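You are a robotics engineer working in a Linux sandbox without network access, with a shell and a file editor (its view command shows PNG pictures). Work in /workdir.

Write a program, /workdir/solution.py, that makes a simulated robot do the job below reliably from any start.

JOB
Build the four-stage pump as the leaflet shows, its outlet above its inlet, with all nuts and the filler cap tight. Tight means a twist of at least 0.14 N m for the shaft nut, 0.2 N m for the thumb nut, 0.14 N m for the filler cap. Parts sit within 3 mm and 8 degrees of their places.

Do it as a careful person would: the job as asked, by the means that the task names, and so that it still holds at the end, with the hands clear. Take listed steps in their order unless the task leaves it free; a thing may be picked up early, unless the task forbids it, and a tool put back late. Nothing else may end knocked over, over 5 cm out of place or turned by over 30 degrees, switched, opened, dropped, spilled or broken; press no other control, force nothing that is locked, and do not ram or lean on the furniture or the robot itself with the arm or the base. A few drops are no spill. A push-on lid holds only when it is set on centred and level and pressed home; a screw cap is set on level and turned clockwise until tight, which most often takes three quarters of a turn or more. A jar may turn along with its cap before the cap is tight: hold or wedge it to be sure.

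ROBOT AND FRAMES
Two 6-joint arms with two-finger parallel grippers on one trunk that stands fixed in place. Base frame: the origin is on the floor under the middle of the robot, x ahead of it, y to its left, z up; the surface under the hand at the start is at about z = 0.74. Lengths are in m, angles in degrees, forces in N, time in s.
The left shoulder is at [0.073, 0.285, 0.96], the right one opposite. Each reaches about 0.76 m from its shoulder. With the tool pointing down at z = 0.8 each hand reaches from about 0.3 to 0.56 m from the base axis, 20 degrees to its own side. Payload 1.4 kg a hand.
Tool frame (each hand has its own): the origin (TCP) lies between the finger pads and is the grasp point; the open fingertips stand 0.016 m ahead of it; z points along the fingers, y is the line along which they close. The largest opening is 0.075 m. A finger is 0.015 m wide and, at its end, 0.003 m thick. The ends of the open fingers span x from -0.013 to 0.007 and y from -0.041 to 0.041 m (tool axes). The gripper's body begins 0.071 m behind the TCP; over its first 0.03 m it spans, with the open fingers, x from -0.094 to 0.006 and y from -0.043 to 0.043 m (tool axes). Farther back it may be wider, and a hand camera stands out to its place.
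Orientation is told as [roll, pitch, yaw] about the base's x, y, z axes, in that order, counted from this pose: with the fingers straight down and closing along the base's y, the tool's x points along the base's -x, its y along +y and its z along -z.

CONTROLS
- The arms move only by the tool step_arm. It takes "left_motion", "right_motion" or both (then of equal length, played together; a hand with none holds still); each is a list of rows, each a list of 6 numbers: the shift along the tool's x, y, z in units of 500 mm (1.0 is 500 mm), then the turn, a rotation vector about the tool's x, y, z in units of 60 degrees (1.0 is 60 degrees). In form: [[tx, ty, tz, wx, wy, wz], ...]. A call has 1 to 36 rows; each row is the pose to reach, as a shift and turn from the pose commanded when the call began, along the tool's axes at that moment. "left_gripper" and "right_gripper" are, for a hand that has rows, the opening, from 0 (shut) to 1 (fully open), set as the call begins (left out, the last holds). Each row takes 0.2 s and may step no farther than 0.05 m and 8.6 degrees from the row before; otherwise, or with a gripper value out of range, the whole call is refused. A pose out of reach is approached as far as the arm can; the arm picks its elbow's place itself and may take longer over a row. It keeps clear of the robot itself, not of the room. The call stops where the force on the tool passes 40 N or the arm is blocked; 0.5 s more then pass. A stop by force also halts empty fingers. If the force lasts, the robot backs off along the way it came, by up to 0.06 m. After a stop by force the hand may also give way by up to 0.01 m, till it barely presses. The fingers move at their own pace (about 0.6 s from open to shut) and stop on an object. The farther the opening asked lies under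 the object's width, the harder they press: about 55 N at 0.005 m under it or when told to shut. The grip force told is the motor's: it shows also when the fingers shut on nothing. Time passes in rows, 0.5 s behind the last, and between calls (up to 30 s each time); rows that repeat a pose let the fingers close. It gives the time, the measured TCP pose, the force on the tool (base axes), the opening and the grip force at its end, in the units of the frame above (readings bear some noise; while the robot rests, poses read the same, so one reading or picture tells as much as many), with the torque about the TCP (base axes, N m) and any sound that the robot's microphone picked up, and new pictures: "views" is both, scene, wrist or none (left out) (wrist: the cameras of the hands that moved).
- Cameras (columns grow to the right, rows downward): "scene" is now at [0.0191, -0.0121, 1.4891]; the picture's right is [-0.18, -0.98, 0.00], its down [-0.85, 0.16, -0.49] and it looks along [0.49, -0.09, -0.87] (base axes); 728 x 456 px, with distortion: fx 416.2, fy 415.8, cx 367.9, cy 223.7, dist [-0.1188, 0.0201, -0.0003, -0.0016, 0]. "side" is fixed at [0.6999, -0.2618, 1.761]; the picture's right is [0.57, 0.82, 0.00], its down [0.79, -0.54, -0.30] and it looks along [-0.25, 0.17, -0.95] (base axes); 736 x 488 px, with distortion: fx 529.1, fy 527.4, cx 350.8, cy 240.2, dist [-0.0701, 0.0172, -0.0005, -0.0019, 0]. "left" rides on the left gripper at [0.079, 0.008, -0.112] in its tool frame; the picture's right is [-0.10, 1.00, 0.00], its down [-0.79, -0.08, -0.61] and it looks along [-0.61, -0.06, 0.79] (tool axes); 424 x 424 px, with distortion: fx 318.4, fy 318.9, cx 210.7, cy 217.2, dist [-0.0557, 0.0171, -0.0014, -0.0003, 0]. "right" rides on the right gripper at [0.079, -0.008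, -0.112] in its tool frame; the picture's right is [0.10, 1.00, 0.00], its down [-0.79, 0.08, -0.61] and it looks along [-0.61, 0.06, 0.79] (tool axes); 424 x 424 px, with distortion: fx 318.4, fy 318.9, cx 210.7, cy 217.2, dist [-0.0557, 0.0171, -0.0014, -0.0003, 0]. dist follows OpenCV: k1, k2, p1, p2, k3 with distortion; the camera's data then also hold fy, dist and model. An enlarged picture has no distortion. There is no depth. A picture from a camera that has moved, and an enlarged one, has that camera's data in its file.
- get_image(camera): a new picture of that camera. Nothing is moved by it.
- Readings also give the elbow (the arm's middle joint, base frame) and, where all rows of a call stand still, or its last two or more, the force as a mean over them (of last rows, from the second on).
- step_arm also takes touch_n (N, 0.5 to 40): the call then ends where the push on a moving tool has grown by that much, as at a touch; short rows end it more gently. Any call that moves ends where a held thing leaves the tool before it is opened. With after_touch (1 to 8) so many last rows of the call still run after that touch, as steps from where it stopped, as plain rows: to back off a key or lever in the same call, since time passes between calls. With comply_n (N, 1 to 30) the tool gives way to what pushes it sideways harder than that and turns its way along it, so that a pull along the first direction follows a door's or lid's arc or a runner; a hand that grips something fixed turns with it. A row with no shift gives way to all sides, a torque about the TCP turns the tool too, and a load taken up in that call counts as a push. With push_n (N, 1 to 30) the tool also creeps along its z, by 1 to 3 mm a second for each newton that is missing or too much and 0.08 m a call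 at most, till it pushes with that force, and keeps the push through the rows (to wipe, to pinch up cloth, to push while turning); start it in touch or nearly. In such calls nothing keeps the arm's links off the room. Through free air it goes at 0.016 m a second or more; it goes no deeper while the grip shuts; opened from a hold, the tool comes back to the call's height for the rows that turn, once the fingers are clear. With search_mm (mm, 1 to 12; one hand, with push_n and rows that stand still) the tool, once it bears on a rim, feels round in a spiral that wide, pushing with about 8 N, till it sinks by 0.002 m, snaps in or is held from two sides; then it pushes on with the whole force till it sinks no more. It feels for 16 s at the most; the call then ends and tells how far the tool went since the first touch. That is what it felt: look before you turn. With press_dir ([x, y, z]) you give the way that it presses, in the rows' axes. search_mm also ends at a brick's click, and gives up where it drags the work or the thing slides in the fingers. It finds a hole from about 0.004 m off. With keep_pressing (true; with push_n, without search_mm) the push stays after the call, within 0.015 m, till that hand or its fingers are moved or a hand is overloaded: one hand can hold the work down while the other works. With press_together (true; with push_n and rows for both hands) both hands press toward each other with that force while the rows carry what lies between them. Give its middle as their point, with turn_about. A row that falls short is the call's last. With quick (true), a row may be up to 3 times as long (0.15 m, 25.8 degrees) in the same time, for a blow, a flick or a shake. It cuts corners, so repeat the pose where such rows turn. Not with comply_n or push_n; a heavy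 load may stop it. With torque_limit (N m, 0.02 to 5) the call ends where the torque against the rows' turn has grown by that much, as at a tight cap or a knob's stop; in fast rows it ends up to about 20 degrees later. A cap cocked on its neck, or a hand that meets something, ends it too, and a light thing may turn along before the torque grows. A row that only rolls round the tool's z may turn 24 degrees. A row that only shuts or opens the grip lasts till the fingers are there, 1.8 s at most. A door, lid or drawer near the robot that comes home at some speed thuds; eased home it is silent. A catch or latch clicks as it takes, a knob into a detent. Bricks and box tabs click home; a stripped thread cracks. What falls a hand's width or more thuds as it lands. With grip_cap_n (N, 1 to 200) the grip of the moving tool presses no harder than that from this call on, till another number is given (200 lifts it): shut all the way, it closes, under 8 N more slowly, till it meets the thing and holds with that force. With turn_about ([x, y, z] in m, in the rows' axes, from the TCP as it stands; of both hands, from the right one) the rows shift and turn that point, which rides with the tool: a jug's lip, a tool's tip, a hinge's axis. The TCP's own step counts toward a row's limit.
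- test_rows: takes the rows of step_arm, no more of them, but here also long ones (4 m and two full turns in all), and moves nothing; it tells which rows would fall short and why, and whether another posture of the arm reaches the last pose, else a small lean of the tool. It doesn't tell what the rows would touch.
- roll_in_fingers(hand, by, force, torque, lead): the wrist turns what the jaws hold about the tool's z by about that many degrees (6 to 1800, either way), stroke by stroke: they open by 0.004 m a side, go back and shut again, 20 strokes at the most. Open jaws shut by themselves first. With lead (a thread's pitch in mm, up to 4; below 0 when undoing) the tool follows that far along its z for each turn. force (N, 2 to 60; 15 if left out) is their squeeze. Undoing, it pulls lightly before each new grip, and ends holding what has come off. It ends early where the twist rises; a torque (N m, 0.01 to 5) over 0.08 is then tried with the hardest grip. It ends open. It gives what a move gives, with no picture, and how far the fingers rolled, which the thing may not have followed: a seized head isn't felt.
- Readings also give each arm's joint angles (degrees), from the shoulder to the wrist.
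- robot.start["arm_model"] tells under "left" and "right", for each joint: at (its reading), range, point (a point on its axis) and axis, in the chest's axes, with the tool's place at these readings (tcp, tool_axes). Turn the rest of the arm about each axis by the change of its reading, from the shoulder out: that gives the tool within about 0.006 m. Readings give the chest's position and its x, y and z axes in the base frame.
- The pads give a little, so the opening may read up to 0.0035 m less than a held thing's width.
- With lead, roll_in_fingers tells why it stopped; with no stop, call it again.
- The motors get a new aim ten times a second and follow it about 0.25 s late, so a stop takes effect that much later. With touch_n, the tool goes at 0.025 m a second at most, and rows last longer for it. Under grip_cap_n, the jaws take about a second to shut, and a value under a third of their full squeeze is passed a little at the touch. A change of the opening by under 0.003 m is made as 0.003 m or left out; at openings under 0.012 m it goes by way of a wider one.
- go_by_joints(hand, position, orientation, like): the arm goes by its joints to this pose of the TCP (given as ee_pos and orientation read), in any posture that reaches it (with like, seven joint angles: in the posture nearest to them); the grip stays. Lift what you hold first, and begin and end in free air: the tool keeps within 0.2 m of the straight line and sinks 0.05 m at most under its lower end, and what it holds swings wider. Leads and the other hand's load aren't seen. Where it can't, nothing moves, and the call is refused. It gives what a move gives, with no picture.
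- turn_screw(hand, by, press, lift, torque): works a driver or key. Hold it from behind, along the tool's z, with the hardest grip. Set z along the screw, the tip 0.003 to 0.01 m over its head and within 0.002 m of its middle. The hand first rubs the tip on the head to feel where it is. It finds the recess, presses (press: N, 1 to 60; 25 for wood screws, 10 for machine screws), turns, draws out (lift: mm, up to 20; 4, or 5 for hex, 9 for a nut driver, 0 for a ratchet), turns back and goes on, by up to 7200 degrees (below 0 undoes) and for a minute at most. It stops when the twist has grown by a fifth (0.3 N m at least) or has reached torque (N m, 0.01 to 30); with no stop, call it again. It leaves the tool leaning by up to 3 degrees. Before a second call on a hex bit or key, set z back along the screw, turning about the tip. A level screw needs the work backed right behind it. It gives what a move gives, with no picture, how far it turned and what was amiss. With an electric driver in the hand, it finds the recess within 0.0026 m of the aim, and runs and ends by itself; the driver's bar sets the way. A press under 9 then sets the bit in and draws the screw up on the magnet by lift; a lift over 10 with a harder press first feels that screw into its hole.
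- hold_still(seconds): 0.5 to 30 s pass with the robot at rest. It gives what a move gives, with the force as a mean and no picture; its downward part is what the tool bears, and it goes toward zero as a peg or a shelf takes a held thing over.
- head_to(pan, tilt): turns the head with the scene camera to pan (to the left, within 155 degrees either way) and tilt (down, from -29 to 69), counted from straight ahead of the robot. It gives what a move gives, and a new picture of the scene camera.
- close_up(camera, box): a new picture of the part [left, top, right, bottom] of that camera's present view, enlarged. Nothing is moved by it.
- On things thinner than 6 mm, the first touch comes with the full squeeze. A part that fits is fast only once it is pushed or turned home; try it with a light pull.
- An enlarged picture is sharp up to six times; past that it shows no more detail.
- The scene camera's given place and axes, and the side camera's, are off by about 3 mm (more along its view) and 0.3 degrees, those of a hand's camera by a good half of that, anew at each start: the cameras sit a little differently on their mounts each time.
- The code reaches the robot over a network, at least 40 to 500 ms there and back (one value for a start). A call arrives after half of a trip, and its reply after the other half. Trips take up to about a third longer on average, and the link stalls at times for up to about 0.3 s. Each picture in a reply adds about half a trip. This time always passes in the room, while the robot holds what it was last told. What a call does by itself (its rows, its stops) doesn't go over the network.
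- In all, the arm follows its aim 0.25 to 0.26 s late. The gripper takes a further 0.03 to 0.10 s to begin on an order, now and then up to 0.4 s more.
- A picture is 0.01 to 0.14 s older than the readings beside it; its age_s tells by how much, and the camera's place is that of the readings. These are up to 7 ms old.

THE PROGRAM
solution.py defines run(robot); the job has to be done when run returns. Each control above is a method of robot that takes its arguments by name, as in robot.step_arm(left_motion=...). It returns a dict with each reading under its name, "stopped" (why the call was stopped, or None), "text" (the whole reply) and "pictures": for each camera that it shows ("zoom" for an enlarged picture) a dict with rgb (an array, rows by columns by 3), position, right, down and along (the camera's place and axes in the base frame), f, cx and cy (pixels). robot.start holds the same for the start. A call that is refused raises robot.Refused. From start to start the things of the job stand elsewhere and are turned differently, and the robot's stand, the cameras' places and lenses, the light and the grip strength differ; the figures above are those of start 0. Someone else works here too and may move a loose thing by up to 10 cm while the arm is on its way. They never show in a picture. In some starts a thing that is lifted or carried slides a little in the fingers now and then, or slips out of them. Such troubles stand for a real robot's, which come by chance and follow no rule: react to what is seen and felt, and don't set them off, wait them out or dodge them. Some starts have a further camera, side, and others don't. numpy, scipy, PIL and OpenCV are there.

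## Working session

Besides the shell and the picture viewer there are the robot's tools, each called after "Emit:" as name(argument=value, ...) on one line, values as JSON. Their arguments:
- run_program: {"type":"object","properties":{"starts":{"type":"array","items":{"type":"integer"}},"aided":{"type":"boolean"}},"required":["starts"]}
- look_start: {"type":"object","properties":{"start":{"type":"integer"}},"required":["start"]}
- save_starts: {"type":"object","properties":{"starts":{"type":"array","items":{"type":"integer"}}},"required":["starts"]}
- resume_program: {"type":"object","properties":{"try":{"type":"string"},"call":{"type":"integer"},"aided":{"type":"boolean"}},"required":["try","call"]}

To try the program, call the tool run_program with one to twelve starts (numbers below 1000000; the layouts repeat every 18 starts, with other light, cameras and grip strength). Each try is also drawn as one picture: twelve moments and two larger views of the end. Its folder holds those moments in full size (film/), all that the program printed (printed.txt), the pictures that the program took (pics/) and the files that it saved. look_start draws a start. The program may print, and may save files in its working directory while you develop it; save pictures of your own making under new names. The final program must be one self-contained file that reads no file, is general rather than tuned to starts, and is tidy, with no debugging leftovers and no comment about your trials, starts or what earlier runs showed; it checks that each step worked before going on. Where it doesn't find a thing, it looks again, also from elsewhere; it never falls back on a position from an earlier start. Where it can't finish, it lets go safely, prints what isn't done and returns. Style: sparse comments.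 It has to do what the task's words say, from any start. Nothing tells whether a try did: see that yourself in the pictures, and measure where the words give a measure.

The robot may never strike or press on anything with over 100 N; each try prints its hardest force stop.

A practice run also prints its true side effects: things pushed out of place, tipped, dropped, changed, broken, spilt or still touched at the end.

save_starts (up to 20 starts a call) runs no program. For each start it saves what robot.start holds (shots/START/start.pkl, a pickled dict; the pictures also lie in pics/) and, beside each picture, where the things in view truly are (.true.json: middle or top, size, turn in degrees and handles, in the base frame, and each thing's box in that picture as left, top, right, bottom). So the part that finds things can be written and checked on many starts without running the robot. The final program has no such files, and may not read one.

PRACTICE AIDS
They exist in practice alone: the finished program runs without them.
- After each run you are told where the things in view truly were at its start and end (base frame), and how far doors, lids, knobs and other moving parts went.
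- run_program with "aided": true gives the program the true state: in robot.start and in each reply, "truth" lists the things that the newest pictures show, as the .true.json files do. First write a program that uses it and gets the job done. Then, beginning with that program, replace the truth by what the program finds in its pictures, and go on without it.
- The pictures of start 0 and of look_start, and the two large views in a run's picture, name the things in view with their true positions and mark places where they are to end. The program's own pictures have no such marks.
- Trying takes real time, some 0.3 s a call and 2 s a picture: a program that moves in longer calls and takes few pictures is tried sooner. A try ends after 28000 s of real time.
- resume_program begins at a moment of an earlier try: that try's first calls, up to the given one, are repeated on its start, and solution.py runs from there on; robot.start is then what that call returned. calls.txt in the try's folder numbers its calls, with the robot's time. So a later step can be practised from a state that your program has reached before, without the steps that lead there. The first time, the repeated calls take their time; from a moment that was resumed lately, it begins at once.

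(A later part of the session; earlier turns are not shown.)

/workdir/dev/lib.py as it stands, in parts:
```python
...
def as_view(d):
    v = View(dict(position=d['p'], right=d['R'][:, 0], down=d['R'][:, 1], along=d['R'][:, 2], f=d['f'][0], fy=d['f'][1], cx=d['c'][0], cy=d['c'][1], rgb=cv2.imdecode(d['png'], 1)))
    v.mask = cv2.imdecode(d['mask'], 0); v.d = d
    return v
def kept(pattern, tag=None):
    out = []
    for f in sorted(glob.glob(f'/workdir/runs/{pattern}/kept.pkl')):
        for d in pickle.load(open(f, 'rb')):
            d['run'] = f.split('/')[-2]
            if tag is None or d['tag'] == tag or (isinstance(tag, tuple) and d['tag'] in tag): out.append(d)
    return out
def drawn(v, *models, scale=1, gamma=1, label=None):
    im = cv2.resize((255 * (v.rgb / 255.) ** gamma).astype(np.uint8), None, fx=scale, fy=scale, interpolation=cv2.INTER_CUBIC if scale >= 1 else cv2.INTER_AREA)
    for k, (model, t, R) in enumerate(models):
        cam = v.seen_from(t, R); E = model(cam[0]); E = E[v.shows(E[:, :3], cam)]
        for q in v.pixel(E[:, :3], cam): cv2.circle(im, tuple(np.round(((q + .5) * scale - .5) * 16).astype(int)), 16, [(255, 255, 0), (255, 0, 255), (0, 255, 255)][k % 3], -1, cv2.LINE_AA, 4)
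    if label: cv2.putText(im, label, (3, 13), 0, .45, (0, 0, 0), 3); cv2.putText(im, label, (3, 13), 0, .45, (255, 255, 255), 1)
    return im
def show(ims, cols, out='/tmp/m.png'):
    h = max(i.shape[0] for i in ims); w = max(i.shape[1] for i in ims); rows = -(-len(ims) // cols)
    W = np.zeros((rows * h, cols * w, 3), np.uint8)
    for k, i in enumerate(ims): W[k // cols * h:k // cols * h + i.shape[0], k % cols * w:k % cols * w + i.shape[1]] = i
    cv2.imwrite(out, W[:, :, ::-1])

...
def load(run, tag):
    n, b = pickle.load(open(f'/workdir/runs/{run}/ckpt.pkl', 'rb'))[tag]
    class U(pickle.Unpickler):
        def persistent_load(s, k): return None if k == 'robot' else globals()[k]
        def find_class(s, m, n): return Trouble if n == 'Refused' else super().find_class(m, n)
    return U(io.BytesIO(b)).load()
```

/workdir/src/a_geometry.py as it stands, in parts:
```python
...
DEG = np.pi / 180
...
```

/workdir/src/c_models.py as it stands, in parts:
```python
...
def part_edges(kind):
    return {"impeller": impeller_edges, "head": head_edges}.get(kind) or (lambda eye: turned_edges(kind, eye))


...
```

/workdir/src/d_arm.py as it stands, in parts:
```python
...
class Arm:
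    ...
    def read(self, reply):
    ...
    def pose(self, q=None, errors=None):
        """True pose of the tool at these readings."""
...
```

View /tmp/m.png

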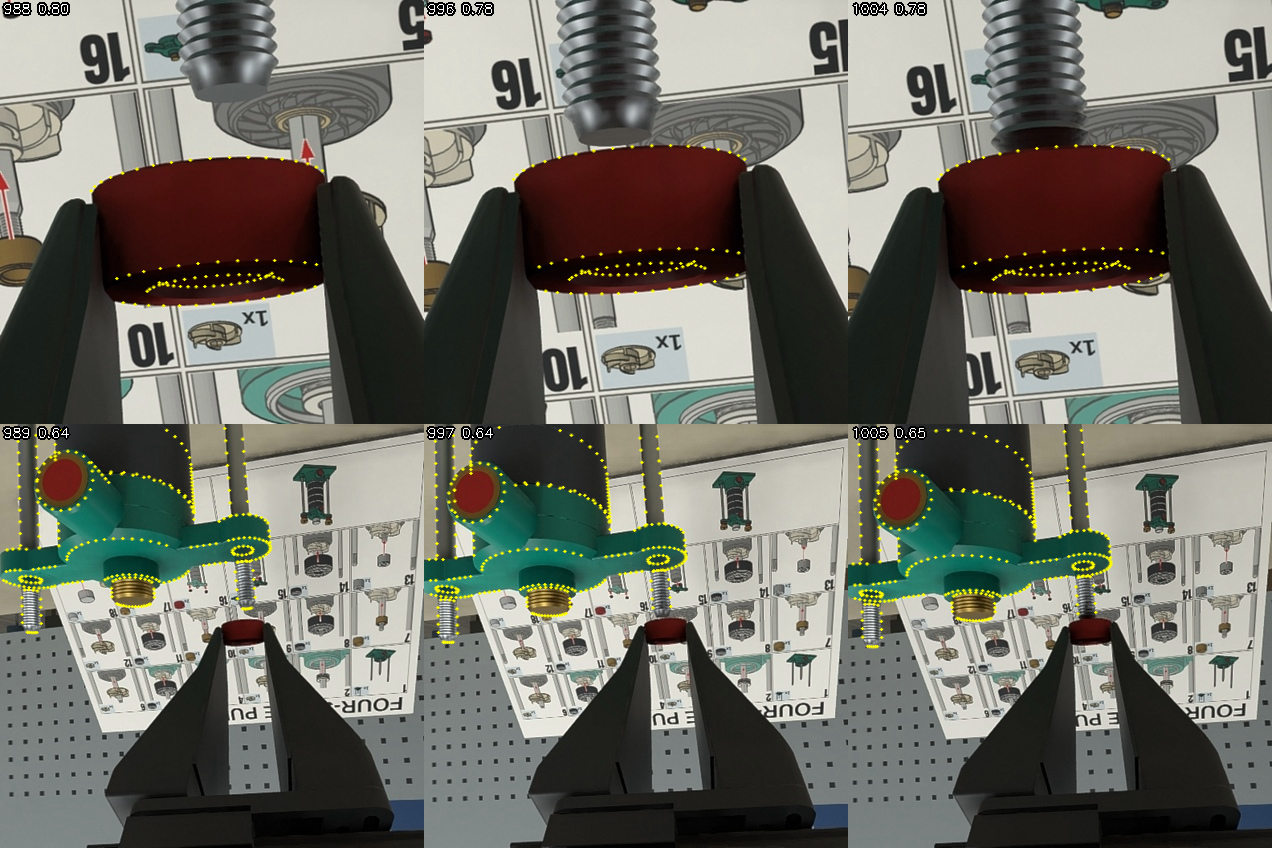

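```bash
cd /workdir; cat > /tmp/dm.py <<'E'
exec(open('/workdir/dev/lib.py').read())
np.set_printoptions(precision=2, suppress=True, linewidth=200, sign=' ', floatmode='fixed')
run,tag,a,b=sys.argv[1],int(sys.argv[2]),int(sys.argv[3]),int(sys.argv[4])
M=pickle.load(open(f'/workdir/runs/{run}/moves.pkl','rb')); job=load(run,tag)
for m in M:
    if a<=m[0]<=b:
        arm=[x for x in job.arms if x.hand==m[1]][0]
        P=lambda q: arm.pose(q)[0]*1e3
        print(m[0],'want',(m[4]-m[3])[:5]/DEG,'got',(m[6]-m[3])[:5]/DEG,'lead',(m[5]-m[6])[:5]/DEG,'miss',np.round(P(m[6])-P(m[4]),1))
print(m[6]/DEG)
E
python3 /tmp/dm.py 033_start206 14 990 1012;  python3 /tmp/dm.py 033_start215 11 617 639
```

```text
990 want [ 0.34  0.72 -0.70  0.47 -0.36] got [ 0.24  0.44 -0.24  0.14 -0.24] lead [ 0.22  0.61 -0.68  0.54 -0.36] miss [-0.80 -0.40  0.40]
991 want [ 0.07  0.15 -0.16  0.00  0.00] got [ 0.05  0.25 -0.09  0.08 -0.02] lead [ 0.24  0.51 -0.76  0.45 -0.34] miss [-0.60  0.00 -1.60]
992 want [ 0.02 -0.06 -0.15  0.00  0.00] got [ 0.12  0.21 -1.19  0.48 -0.06] lead [ 0.14 -0.38  0.28 -0.03 -0.28] miss [ 2.40 -0.20  3.40]
993 want [-0.08 -0.09  0.61  0.00  0.00] got [-0.19 -0.17  1.06 -0.42 -0.13] lead [-0.02 -0.29 -0.18  0.40 -0.15] miss [-0.80 -1.10 -1.30]
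994 want [ 0.14 -0.08 -0.08  0.00  0.00] got [ 0.19 -0.03 -0.03  0.06 -0.06] lead [ 0.06 -0.39 -0.26  0.34 -0.09] miss [-0.20  0.50 -1.00]
995 want [-0.04 -0.04 -0.09  0.00  0.00] got [-0.11 -0.02 -0.32  0.46  0.03] lead [-0.05 -0.41 -0.04 -0.12 -0.12] miss [-0.90 -0.30  0.20]
998 want [-0.16 -0.15  0.14 -0.22  0.27] got [-0.14 -0.17  0.07 -0.12  0.49] lead [-0.14 -0.31  0.29 -0.30  0.03] miss [ 0.20  0.80  0.50]
999 want [-0.08  0.08 -0.03  0.00  0.00] got [-0.04  0.04  0.31 -0.58 -0.03] lead [-0.18  0.37 -0.36  0.29  0.06] miss [ 0.70  0.00 -0.60]
1000 want [-0.03 -0.19  0.18  0.00  0.00] got [-0.07 -0.01  0.34  0.05  0.01] lead [-0.14 -0.51  0.07  0.24  0.05] miss [-0.80 -0.10 -2.90]
1001 want [ 0.04 -0.17 -0.19  0.00  0.00] got [ 0.20 -0.24 -0.09 -0.17 -0.01] lead [-0.04 -0.43 -0.33  0.41  0.05] miss [ 0.70  1.30  0.50]
1002 want [-0.15  0.01  0.05  0.00  0.00] got [-0.19 -0.11  0.42  0.11  0.02] lead [-0.07 -0.20 -0.18  0.29  0.03] miss [-1.80  0.30 -1.70]
1003 want [ 0.04  0.16 -0.46  0.00  0.00] got [ 0.17  0.08  0.01 -0.08  0.02] lead [-0.00  0.41 -0.69  0.38  0.01] miss [-0.90  1.80 -2.30]
1006 want [ 0.03  0.22 -1.05  0.76 -0.33] got [ 0.06  0.19 -0.62  0.59 -0.40] lead [ 0.09  0.36 -0.66  0.36 -0.19] miss [-1.00  0.60 -2.30]
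1007 want [-0.01 -0.03 -0.29  0.00  0.00] got [-0.03  0.12 -0.91  0.22 -0.05] lead [-0.01 -0.14 -0.04  0.14 -0.14] miss [ 1.30 -0.90  2.20]
1008 want [ 0.03 -0.07  0.42  0.00  0.00] got [ 0.02 -0.08  0.93 -0.10  0.05] lead [ 0.13 -0.32 -0.29  0.24 -0.19] miss [-1.40  0.70 -3.10]
1009 want [-0.00 -0.03 -0.42  0.00  0.00] got [ 0.06 -0.04 -0.23  0.12 -0.17] lead [ 0.05 -0.32 -0.48  0.12 -0.01] miss [-1.00  0.50 -1.50]
1010 want [-0.01  0.05 -0.29  0.00  0.00] got [-0.05  0.09 -0.39 -0.05  0.06] lead [ 0.02  0.12 -0.38  0.17 -0.07] miss [ 0.40 -0.40  0.40]
1011 want [-0.02  0.12  1.47 -1.51  0.18] got [-0.13 -0.02  1.36 -2.30  0.39] lead [-0.01  0.47  0.33  0.58  0.03] miss [ 2.60 -1.80  4.20]
1012 want [ 0.11  0.20  0.44  0.40 -0.22] got [ 0.20 -0.08  0.25 -0.55 -0.18] lead [ 0.03  0.60  0.41  1.15 -0.28] miss [ 4.00 -0.60  6.30]
[-31.59  46.29 -34.97 -57.33   9.21   3.20]
617 want [-0.09  0.14 -0.05 -0.73  0.04] got [-0.08  0.26 -0.27 -0.44  0.33] lead [-0.13  0.20 -0.00 -0.50 -0.05] miss [-0.60  0.50 -0.80]
618 want [-0.07 -0.04 -0.04  0.00  0.00] got [-0.15  0.01 -0.29  0.08  0.07] lead [-0.05 -0.28  0.03 -0.58 -0.11] miss [ 0.90 -0.10  1.00]
619 want [ 0.06 -0.03  0.19  0.00  0.00] got [ 0.13  0.01  0.02 -0.06 -0.01] lead [ 0.05 -0.38  0.39 -0.52 -0.10] miss [ 0.10  1.10  0.90]
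620 want [-0.07 -0.06  0.22  0.00  0.00] got [-0.16  0.05  0.79 -0.53  0.05] lead [-0.03 -0.49 -0.19  0.01 -0.15] miss [ 0.10 -1.10 -3.90]
621 want [ 0.08 -0.30 -0.08  0.00  0.00] got [ 0.19 -0.13 -0.15  0.13 -0.09] lead [ 0.01 -0.66 -0.15 -0.12 -0.06] miss [-0.80  0.60 -1.70]
622 want [-0.08 -0.12 -0.05  0.00  0.00] got [-0.13 -0.07 -0.53  0.27 -0.02] lead [-0.07 -0.71  0.25 -0.39 -0.04] miss [ 1.00  0.00  2.10]
625 want [ 0.13 -0.17  0.68 -0.44 -0.52] got [ 0.19 -0.12  0.70 -0.34 -0.64] lead [ 0.05 -0.38  0.20 -0.30 -0.12] miss [-0.60  0.10 -0.90]
626 want [-0.04 -0.01 -0.11  0.00  0.00] got [-0.16  0.02 -0.38  0.16  0.07] lead [-0.00 -0.41  0.05 -0.47 -0.19] miss [ 1.10 -0.70  1.20]
627 want [ 0.11  0.03  0.12  0.00  0.00] got [ 0.12  0.02  0.66 -0.64 -0.05] lead [ 0.11 -0.11 -0.32  0.18 -0.14] miss [-0.00  0.10 -2.00]
628 want [-0.01 -0.21  0.04  0.00  0.00] got [-0.02 -0.04  0.37  0.01  0.02] lead [ 0.05 -0.50 -0.20  0.16 -0.16] miss [-0.90 -0.90 -4.30]
629 want [ 0.01 -0.17 -0.33  0.00  0.00] got [ 0.03 -0.03 -1.12  1.07 -0.03] lead [ 0.10 -0.65  0.57 -0.91 -0.13] miss [-0.50 -0.20  1.00]
630 want [-0.01  0.23 -0.20  0.00  0.00] got [-0.07  0.19 -0.42 -0.46  0.05] lead [ 0.01  0.37 -0.01 -0.34 -0.18] miss [ 2.00  0.90  3.40]
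633 want [ 0.17 -0.22  1.07 -0.37 -0.15] got [ 0.10 -0.04  1.27 -0.30 -0.14] lead [ 0.19 -0.51  0.02 -0.28 -0.26] miss [-0.40 -1.20 -3.70]
634 want [ 0.06 -0.16 -0.26  0.00  0.00] got [ 0.07 -0.08 -1.00  0.62  0.01] lead [ 0.18 -0.60  0.52 -0.90 -0.27] miss [ 0.40  0.60  2.70]
635 want [-0.01  0.13  0.17  0.00  0.00] got [ 0.01  0.15  0.82 -0.79 -0.30] lead [ 0.03  0.31 -0.12 -0.01  0.03] miss [ 0.40 -0.50 -2.50]
636 want [ 0.05 -0.26  0.05  0.00  0.00] got [ 0.05 -0.05  0.30 -0.13  0.04] lead [ 0.12 -0.54 -0.03  0.12 -0.01] miss [-0.60 -0.30 -3.80]
637 want [-0.01 -0.26 -0.12  0.00  0.00] got [-0.03 -0.05 -0.33  0.12 -0.05] lead [ 0.05 -0.75 -0.01  0.00  0.03] miss [ 0.40 -0.20 -1.10]
638 want [ 0.03 -0.16  0.09  0.00  0.00] got [ 0.06 -0.04  0.01  0.03 -0.03] lead [ 0.09 -0.88  0.31 -0.02  0.06] miss [-0.10  0.30 -0.90]
639 want [-0.10  0.34  1.56 -1.93  0.31] got [-0.18  0.05  1.84 -3.48  0.30] lead [-0.04  0.62 -0.05  1.35  0.27] miss [ 3.50  1.60  5.90]
[ 39.65  52.70 -32.76 -77.47 -11.50  -9.29]
```

```bash
cd /workdir; awk '/CHECKPOINT 9 /,/CHECKPOINT t9.1 /' runs/033_start214/log.txt | cut -c1-140 | grep -v -E " go |tilt" | awk '/identify/{n++; if(n>6) next} /on post/{m++; if(m>10) next} /pump/{k++; if(k>9) next} {print}' | head -70
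```

```text
 548  1002 CHECKPOINT 9 548
 551  1007 identify [0.44 0.33] 10 None 0.42
 552  1007 identify [0.36 0.37] 8 None 0.42
 553  1007 identify [0.38 0.35] 7 None 0.42
 555  1017 sight diffuser 0.72 [-0.67  0.37  1.14] [ 0.05  0.17 -0.01]
 555  1017 plan diffuser left {'cost': 2.636, 'lean': 22.5, 'pick': -9.745, 'place': -59.745, 'lowest': 0.101}
 557  1020 sight diffuser 0.76 [-0.71  0.42  0.01] [ 0.14  0.34 -0.01]
 562  1030 gripped diffuser miss 0.9 width 56.0 [-0.67 -0.18 -0.22] [ 0.2 -0.1  0.8]
 565  1036 held diffuser 0.78 [1.26 0.22 0.11] [-0.16  0.65  0.07]
 566  1036 pump 0.56 [ 0.65 -2.33  0.27] [ 0.03 -0.08 -0.13]
 572  1048 lined up 1.1
 573  1048 held diffuser 0.79 [ 0.02  0.01 -0.03] [-0.    0.01  0.  ]
 574  1048 pump 0.59 [ 0.28 -2.19 -0.07] [-0.07 -0.13 -0.14]
 580  1061 lined up 6.6
 581  1061 held diffuser 0.76 [-0.01 -0.01 -0.  ] [ 0.02 -0.02 -0.01]
 582  1061 pump 0.58 [ 0.94 -1.21 -0.27] [-0.08 -0.1  -0.1 ]
 586  1070 lined up 0.7
 587  1072 lower 151.4 [ 0.    0.42 -0.56] [ 2.8 -0.3  0.4]
 588  1074 lower 144.4 [-1.38 -1.   -1.65] [-2.6  0.3 -0.7]
 589  1076 lower 136.5 [-0.48  1.28 -0.12] [0.4 0.2 0.9]
 590  1077 lower 128.5 [ 0.47 -0.82  0.38] [ 0.6 -0.3  1.6]
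 591  1079 lower 121.0 [0.82 0.51 0.27] [-2.3  0.   0.2]
 592  1081 lower 111.0 [ 0.91 -1.13  2.91] [ 3.1 -0.4  2.5]
 593  1082 pushed [ 1.05 -0.22  2.91] [2.6 0.4 2.4]
 595  1091 wiggled [ 1.06 -0.62  2.73] [-2.4  0.1  2.4]
 597  1101 wiggled [ 1.16 -1.52  2.88] [ 8.4 -1.1  4.2]
 600  1106 pump 0.65 [0.77 0.18 0.8 ] [ 0.05  0.1  -0.01]
 601  1106 on post diffuser 0.34 [ -0.22   0.21 107.44] [ 0.46 -0.18  0.25]
 602  1106 pump 0.67 [0.83 0.2  0.79] [0.02 0.12 0.02]
 603  1106 on post diffuser 0.31 [ -0.25   0.01 112.7 ] [ 0.09 -0.45  0.27]
 605  1112 pump 0.65 [1.25 0.11 0.71] [-0.06  0.18  0.12]
 606  1112 on post diffuser 0.29 [  0.56  -0.15 100.99] [0.04 0.38 0.37]
 607  1112 pump 0.67 [1.24 0.21 0.57] [-0.07  0.19  0.08]
 608  1112 on post diffuser 0.28 [ -0.28  -1.06 111.1 ] [ 1.05 -0.18  0.28]
 608  1112 TROUBLE the diffuser is not on its post
 608  1112 CHECKPOINT t9.0 608
 613  1122 identify [0.44 0.33] 10 None 0.42
 614  1122 identify [0.6  0.21] 9 None 0.42
 615  1122 identify [0.36 0.37] 8 None 0.42
 619  1137 pump 0.66 [ 0.78 -0.72  0.32] [ 0.05  0.13 -0.03]
 620  1137 on post diffuser 0.33 [ -0.1    0.16 107.76] [ 0.42 -0.7   0.21]
 621  1137 pump 0.67 [ 0.84 -0.71  0.34] [0.04 0.15 0.01]
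 622  1137 on post diffuser 0.32 [ -0.01  -0.12 113.13] [1.03 0.17 0.23]
 625  1143 on post diffuser 0.30 [ -0.45  -0.29 107.08] [1.11 0.18 0.33]
 627  1143 on post diffuser 0.28 [ -0.23  -0.98 110.89] [1.17 0.17 0.26]
 636  1164 sight diffuser 0.76 [ 0.07 -1.82  1.14] [-0.03 -0.04 -0.  ]
 636  1164 plan diffuser left {'cost': 6.408, 'lean': 25.0, 'pick': -44.745, 'place': -74.745, 'lowest': 0.101}
 638  1169 sight diffuser 0.77 [-0.7   0.46  0.  ] [-0.   -0.02 -0.01]
 643  1180 gripped diffuser miss 0.8 width 56.0 [-0.22 -0.68  0.41] [15.8 -2.7  0.5]
 646  1186 held diffuser 0.77 [ 1.4   0.1  -0.47] [-0.05  0.48  0.02]
 651  1195 lined up 0.5
 652  1195 held diffuser 0.76 [ 0.03  0.02 -0.03] [-0.01  0.01  0.  ]
 659  1208 lined up 0.4
 660  1208 held diffuser 0.78 [ 0.02  0.   -0.  ] [ 0.    0.01 -0.  ]
 662  1211 lower 151.4 [0.93 1.65 0.71] [-4.5  1.1 -1. ]
 663  1213 lower 144.4 [ 0.87 -0.11  1.25] [1.6 0.4 0.8]
 664  1215 lower 136.5 [ 0.    0.4  -0.89] [1.  0.4 1.5]
 665  1216 lower 128.5 [1.   1.1  0.16] [0.6 0.2 1.1]
 666  1218 lower 121.0 [0.13 0.59 3.21] [ 1.7 -0.4  1.7]
 667  1220 pushed [0.32 0.8  2.86] [-7.1  0.6  0.9]
 669  1228 wiggled [0.48 0.69 2.81] [3.7 0.8 5.4]
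 671  1238 wiggled [0.21 0.15 2.95] [1.8 0.5 4.2]
 675  1243 on post diffuser 0.30 [  0.7   -0.58 117.06] [0.26 0.32 0.25]
 677  1243 on post diffuser 0.66 [  0.96  -0.92 125.5 ] [0.29 0.53 0.31]
 746  1385 CHECKPOINT t9.1 746
```

```bash
cd /workdir; grep -n "identify \[ *0.6[0-9]* *-\?0.0" runs/033_start213/log.txt | head -12; awk '/CHECKPOINT 12 /,/CHECKPOINT t12.0 /' runs/033_start213/log.txt | cut -c1-110 | awk '/identify/{printf "%s%s%s r%s %s; ",$4,$5,$6,$7,$8; next} {print}' | cut -c1-400
```

```text
9:  13     5 identify [ 0.62 -0.09] 27 impeller 0.73
10:  14     5 identify [0.61 0.03] 18 None 0.42
14:  18     5 identify [ 0.6  -0.02] 14 None 0.42
22:  26     5 identify [0.64 0.02] 11 None 0.42
24:  28     5 identify [ 0.63 -0.02] 9 None 0.42
54:  58    62 identify [0.61 0.03] 18 None 0.42
55:  59    62 identify [ 0.6  -0.02] 14 None 0.42
56:  60    62 identify [0.64 0.02] 11 None 0.42
57:  61    62 identify [ 0.63 -0.02] 9 None 0.42
85: 100   121 identify [0.61 0.03] 18 None 0.42
86: 101   121 identify [ 0.6  -0.02] 14 None 0.42
88: 103   121 identify [0.64 0.02] 11 None 0.42
 699  1074 CHECKPOINT 12 699
 699  1074 go left spare 2.0 [26.07 26.07 44.88]
[0.6-0.02] r14 None; [0.650.02]10 rNone 0.42; [0.63-0.02] r9 None; [0.26-0.32] r8 None; [0.26-0.3 r] 8; [0.50.14]7 rNone 0.42; [0.50.14]8 rNone 0.42; [0.61-0.02] r16 None; [0.650.02]8 rNone 0.42; [0.63-0.02] r8 None; [0.880.56]7 rNone 0.42;  718  1078 go left spare 2.0 [22.25 45.67 22.25]
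[0.75-0.3 r] 25; [0.77-0.34] r22 None; [0.79-0.39] r20 None; [0.81-0.42] r16 None; [0.83-0.45] r13 None; [0.85-0.48] r9 None;  726  1090 go left spare 2.0 [23.8  23.8  44.88]
 727  1097 go right spare 4.6 [29.56 37.67 29.56]
[0.880.26]56 rNone 0.42; [0.790.21]37 rNone 0.42; [0.740.19]12 rNone 0.42; [0.850.19]11 rNone 0.42; [0.810.26]8 rNone 0.42;  734  1101 go right spare 6.4 [31.37 31.37 38.44]
 735  1108 go left spare 20.2 [ 45.17  45.17 101.05]
 737  1110 go left spare 19.9 [ 44.88 100.74  44.88]
 738  1113 go right spare 13.8 [ 38.78  38.78 110.54]
 740  1116 go right spare 13.4 [ 38.44 111.19  38.44]
 741  1120 go left spare 19.3 [44.3 44.3 54.6]
[0.88-0.36] r50 None; [0.8-0.31] r36 None; [0.75-0.29] r16 None; [0.81-0.36] r8 None; [0.85-0.3 r] 8;  748  1123 go left spare 19.9 [44.88 54.99 44.88]
 749  1129 go right spare 12.7 [37.67 37.67 64.42]
[0.880.18]13 rNone 0.42;  752  1133 go right spare 13.4 [38.44 64.86 38.44]
 753  1137 TROUBLE the diffuser is nowhere to be seen
 753  1137 CHECKPOINT t12.0 753
```

```bash
cd /workdir; cat > /tmp/v.py <<'E'
exec(open('/workdir/dev/lib.py').read())
K=kept('033_start213','unknown'); ims=[]
for d in K:
    if d['call'] in(14,702,719,728): v=as_view(d); im=drawn(v,label='%d'%d['call']); ims.append(cv2.resize(im,(int(im.shape[1]*330/im.shape[0]),330))[:,:424])
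print([d['call'] for d in K if 699<d['call']<753])
K=kept('033_start214','post')
for d in K:
    if d['call'] in(601,603,606,622): v=as_view(d); ims.append(drawn(v,(part_edges('diffuser'),d['t'],d['Rt']),label='%d %.2f'%(d['call'],d['score']),scale=.9,gamma=.6))
print([i.shape for i in ims]); show(ims,4)
E
python3 /tmp/v.py; ls runs/033_start213/pics | wc -l; ls runs/033_start213/pics | awk -F_ '$1>715 && $1<752' | grep png
```

```text
[702, 703, 704, 705, 706, 708, 710, 713, 714, 715, 717, 721, 722, 723, 724, 725, 726, 730, 731, 732, 733, 734, 744, 745, 746, 747, 748, 752]
[(330, 424, 3), (330, 424, 3), (382, 382, 3), (382, 382, 3), (382, 382, 3), (382, 382, 3)]
1408
727_zoom.png
728_zoom.png
```

View /tmp/m.png

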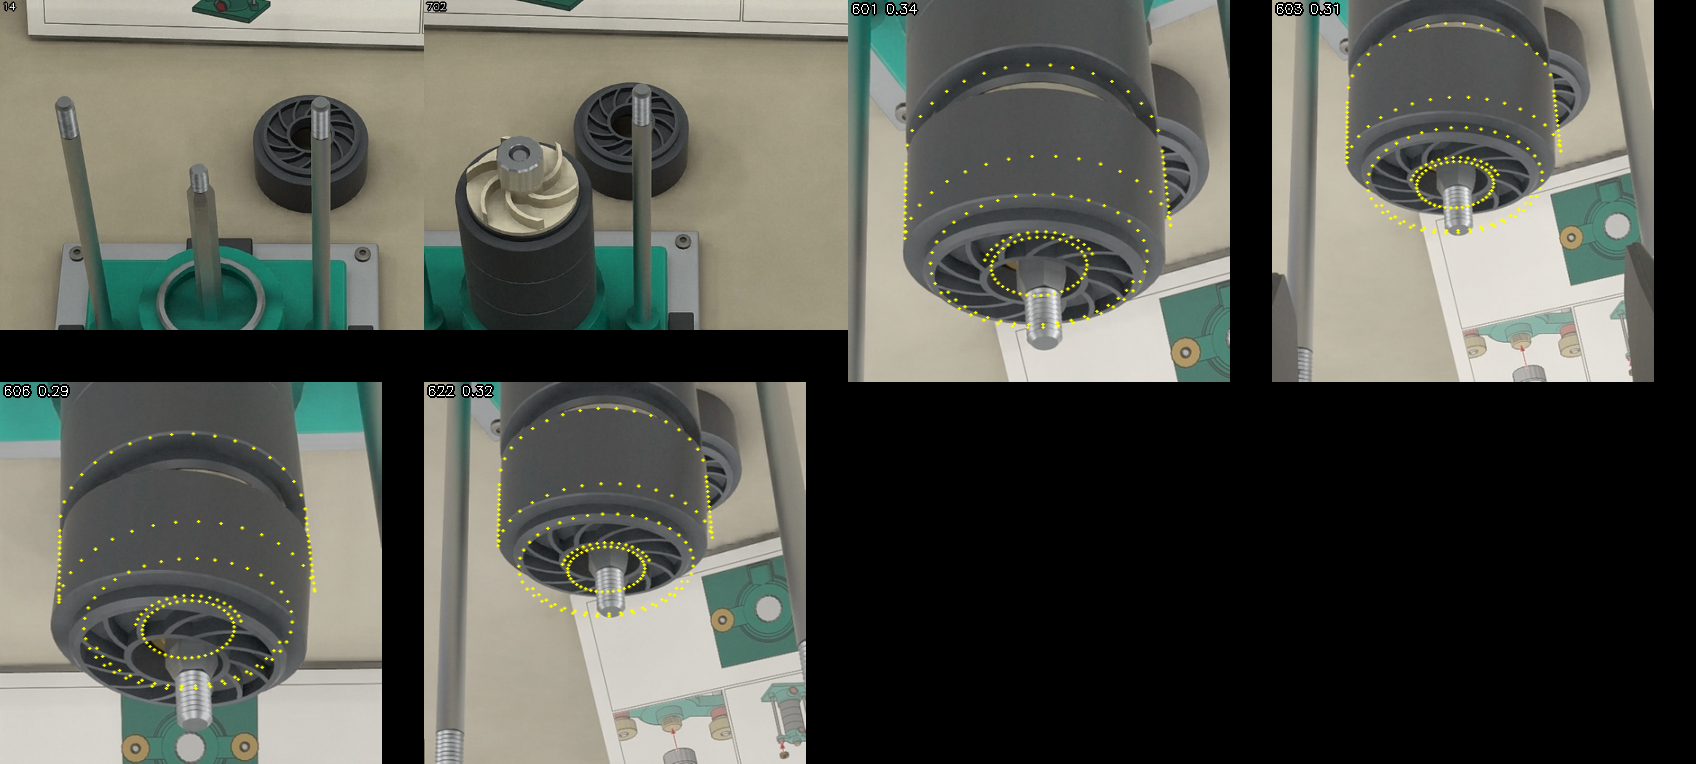

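```bash
cd /workdir; ls runs/033_start213/pics | sort -n | awk -F_ '$1>690 && $1<760' | head -5; python3 - <<'E'
import pickle
R=pickle.load(open('/workdir/runs/033_start213/raw.pkl','rb'))
n=0
for c,name,r,p in R:
    if p:
        n+=1
        if c in (14,719,720,729,743,751): print(c,name,n,[round(x,2) for x in list(p.values())[0][0]])
E
ls runs/033_start213/pics | sort -n | sed -n '20,30p'; sed -n '729p' runs/033_start213/calls.txt | cut -c1-200
```

```text
707_zoom.json
707_zoom.png
708_zoom.json
708_zoom.png
727_zoom.json
14 close_up 12 [np.float64(0.03), np.float64(-0.0), np.float64(1.49)]
720 close_up 260 [np.float64(0.42), np.float64(0.21), np.float64(0.97)]
729 close_up 267 [np.float64(0.45), np.float64(-0.15), np.float64(0.92)]
743 close_up 275 [np.float64(0.2), np.float64(0.2), np.float64(0.94)]
751 close_up 281 [np.float64(0.23), np.float64(-0.14), np.float64(0.94)]
008_zoom.png
009_zoom.json
009_zoom.png
010_zoom.json
010_zoom.png
011_zoom.json
011_zoom.png
012_zoom.json
012_zoom.png
013_zoom.json
013_zoom.png
729 1101.4 s close_up
```

```bash
cd /workdir; python3 - <<'E'
import json,glob,cv2,numpy as np
ims=[]
for want in ([.42,.21,.97],[.45,-.15,.92]):
    for f in sorted(glob.glob('runs/033_start213/pics/*_zoom.json'),key=lambda f:int(f.split('/')[-1].split('_')[0])):
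        d=json.load(open(f))
        p=d.get('position')
        if p and np.abs(np.array(p)-want).max()<.012 and int(f.split('/')[-1].split('_')[0])>250:
            print(f); ims.append(cv2.imread(f.replace('.json','.png'))); break
cv2.imwrite('/tmp/m.png',np.hstack(ims))
E
```

```text
runs/033_start213/pics/777_zoom.json
runs/033_start213/pics/786_zoom.json
```

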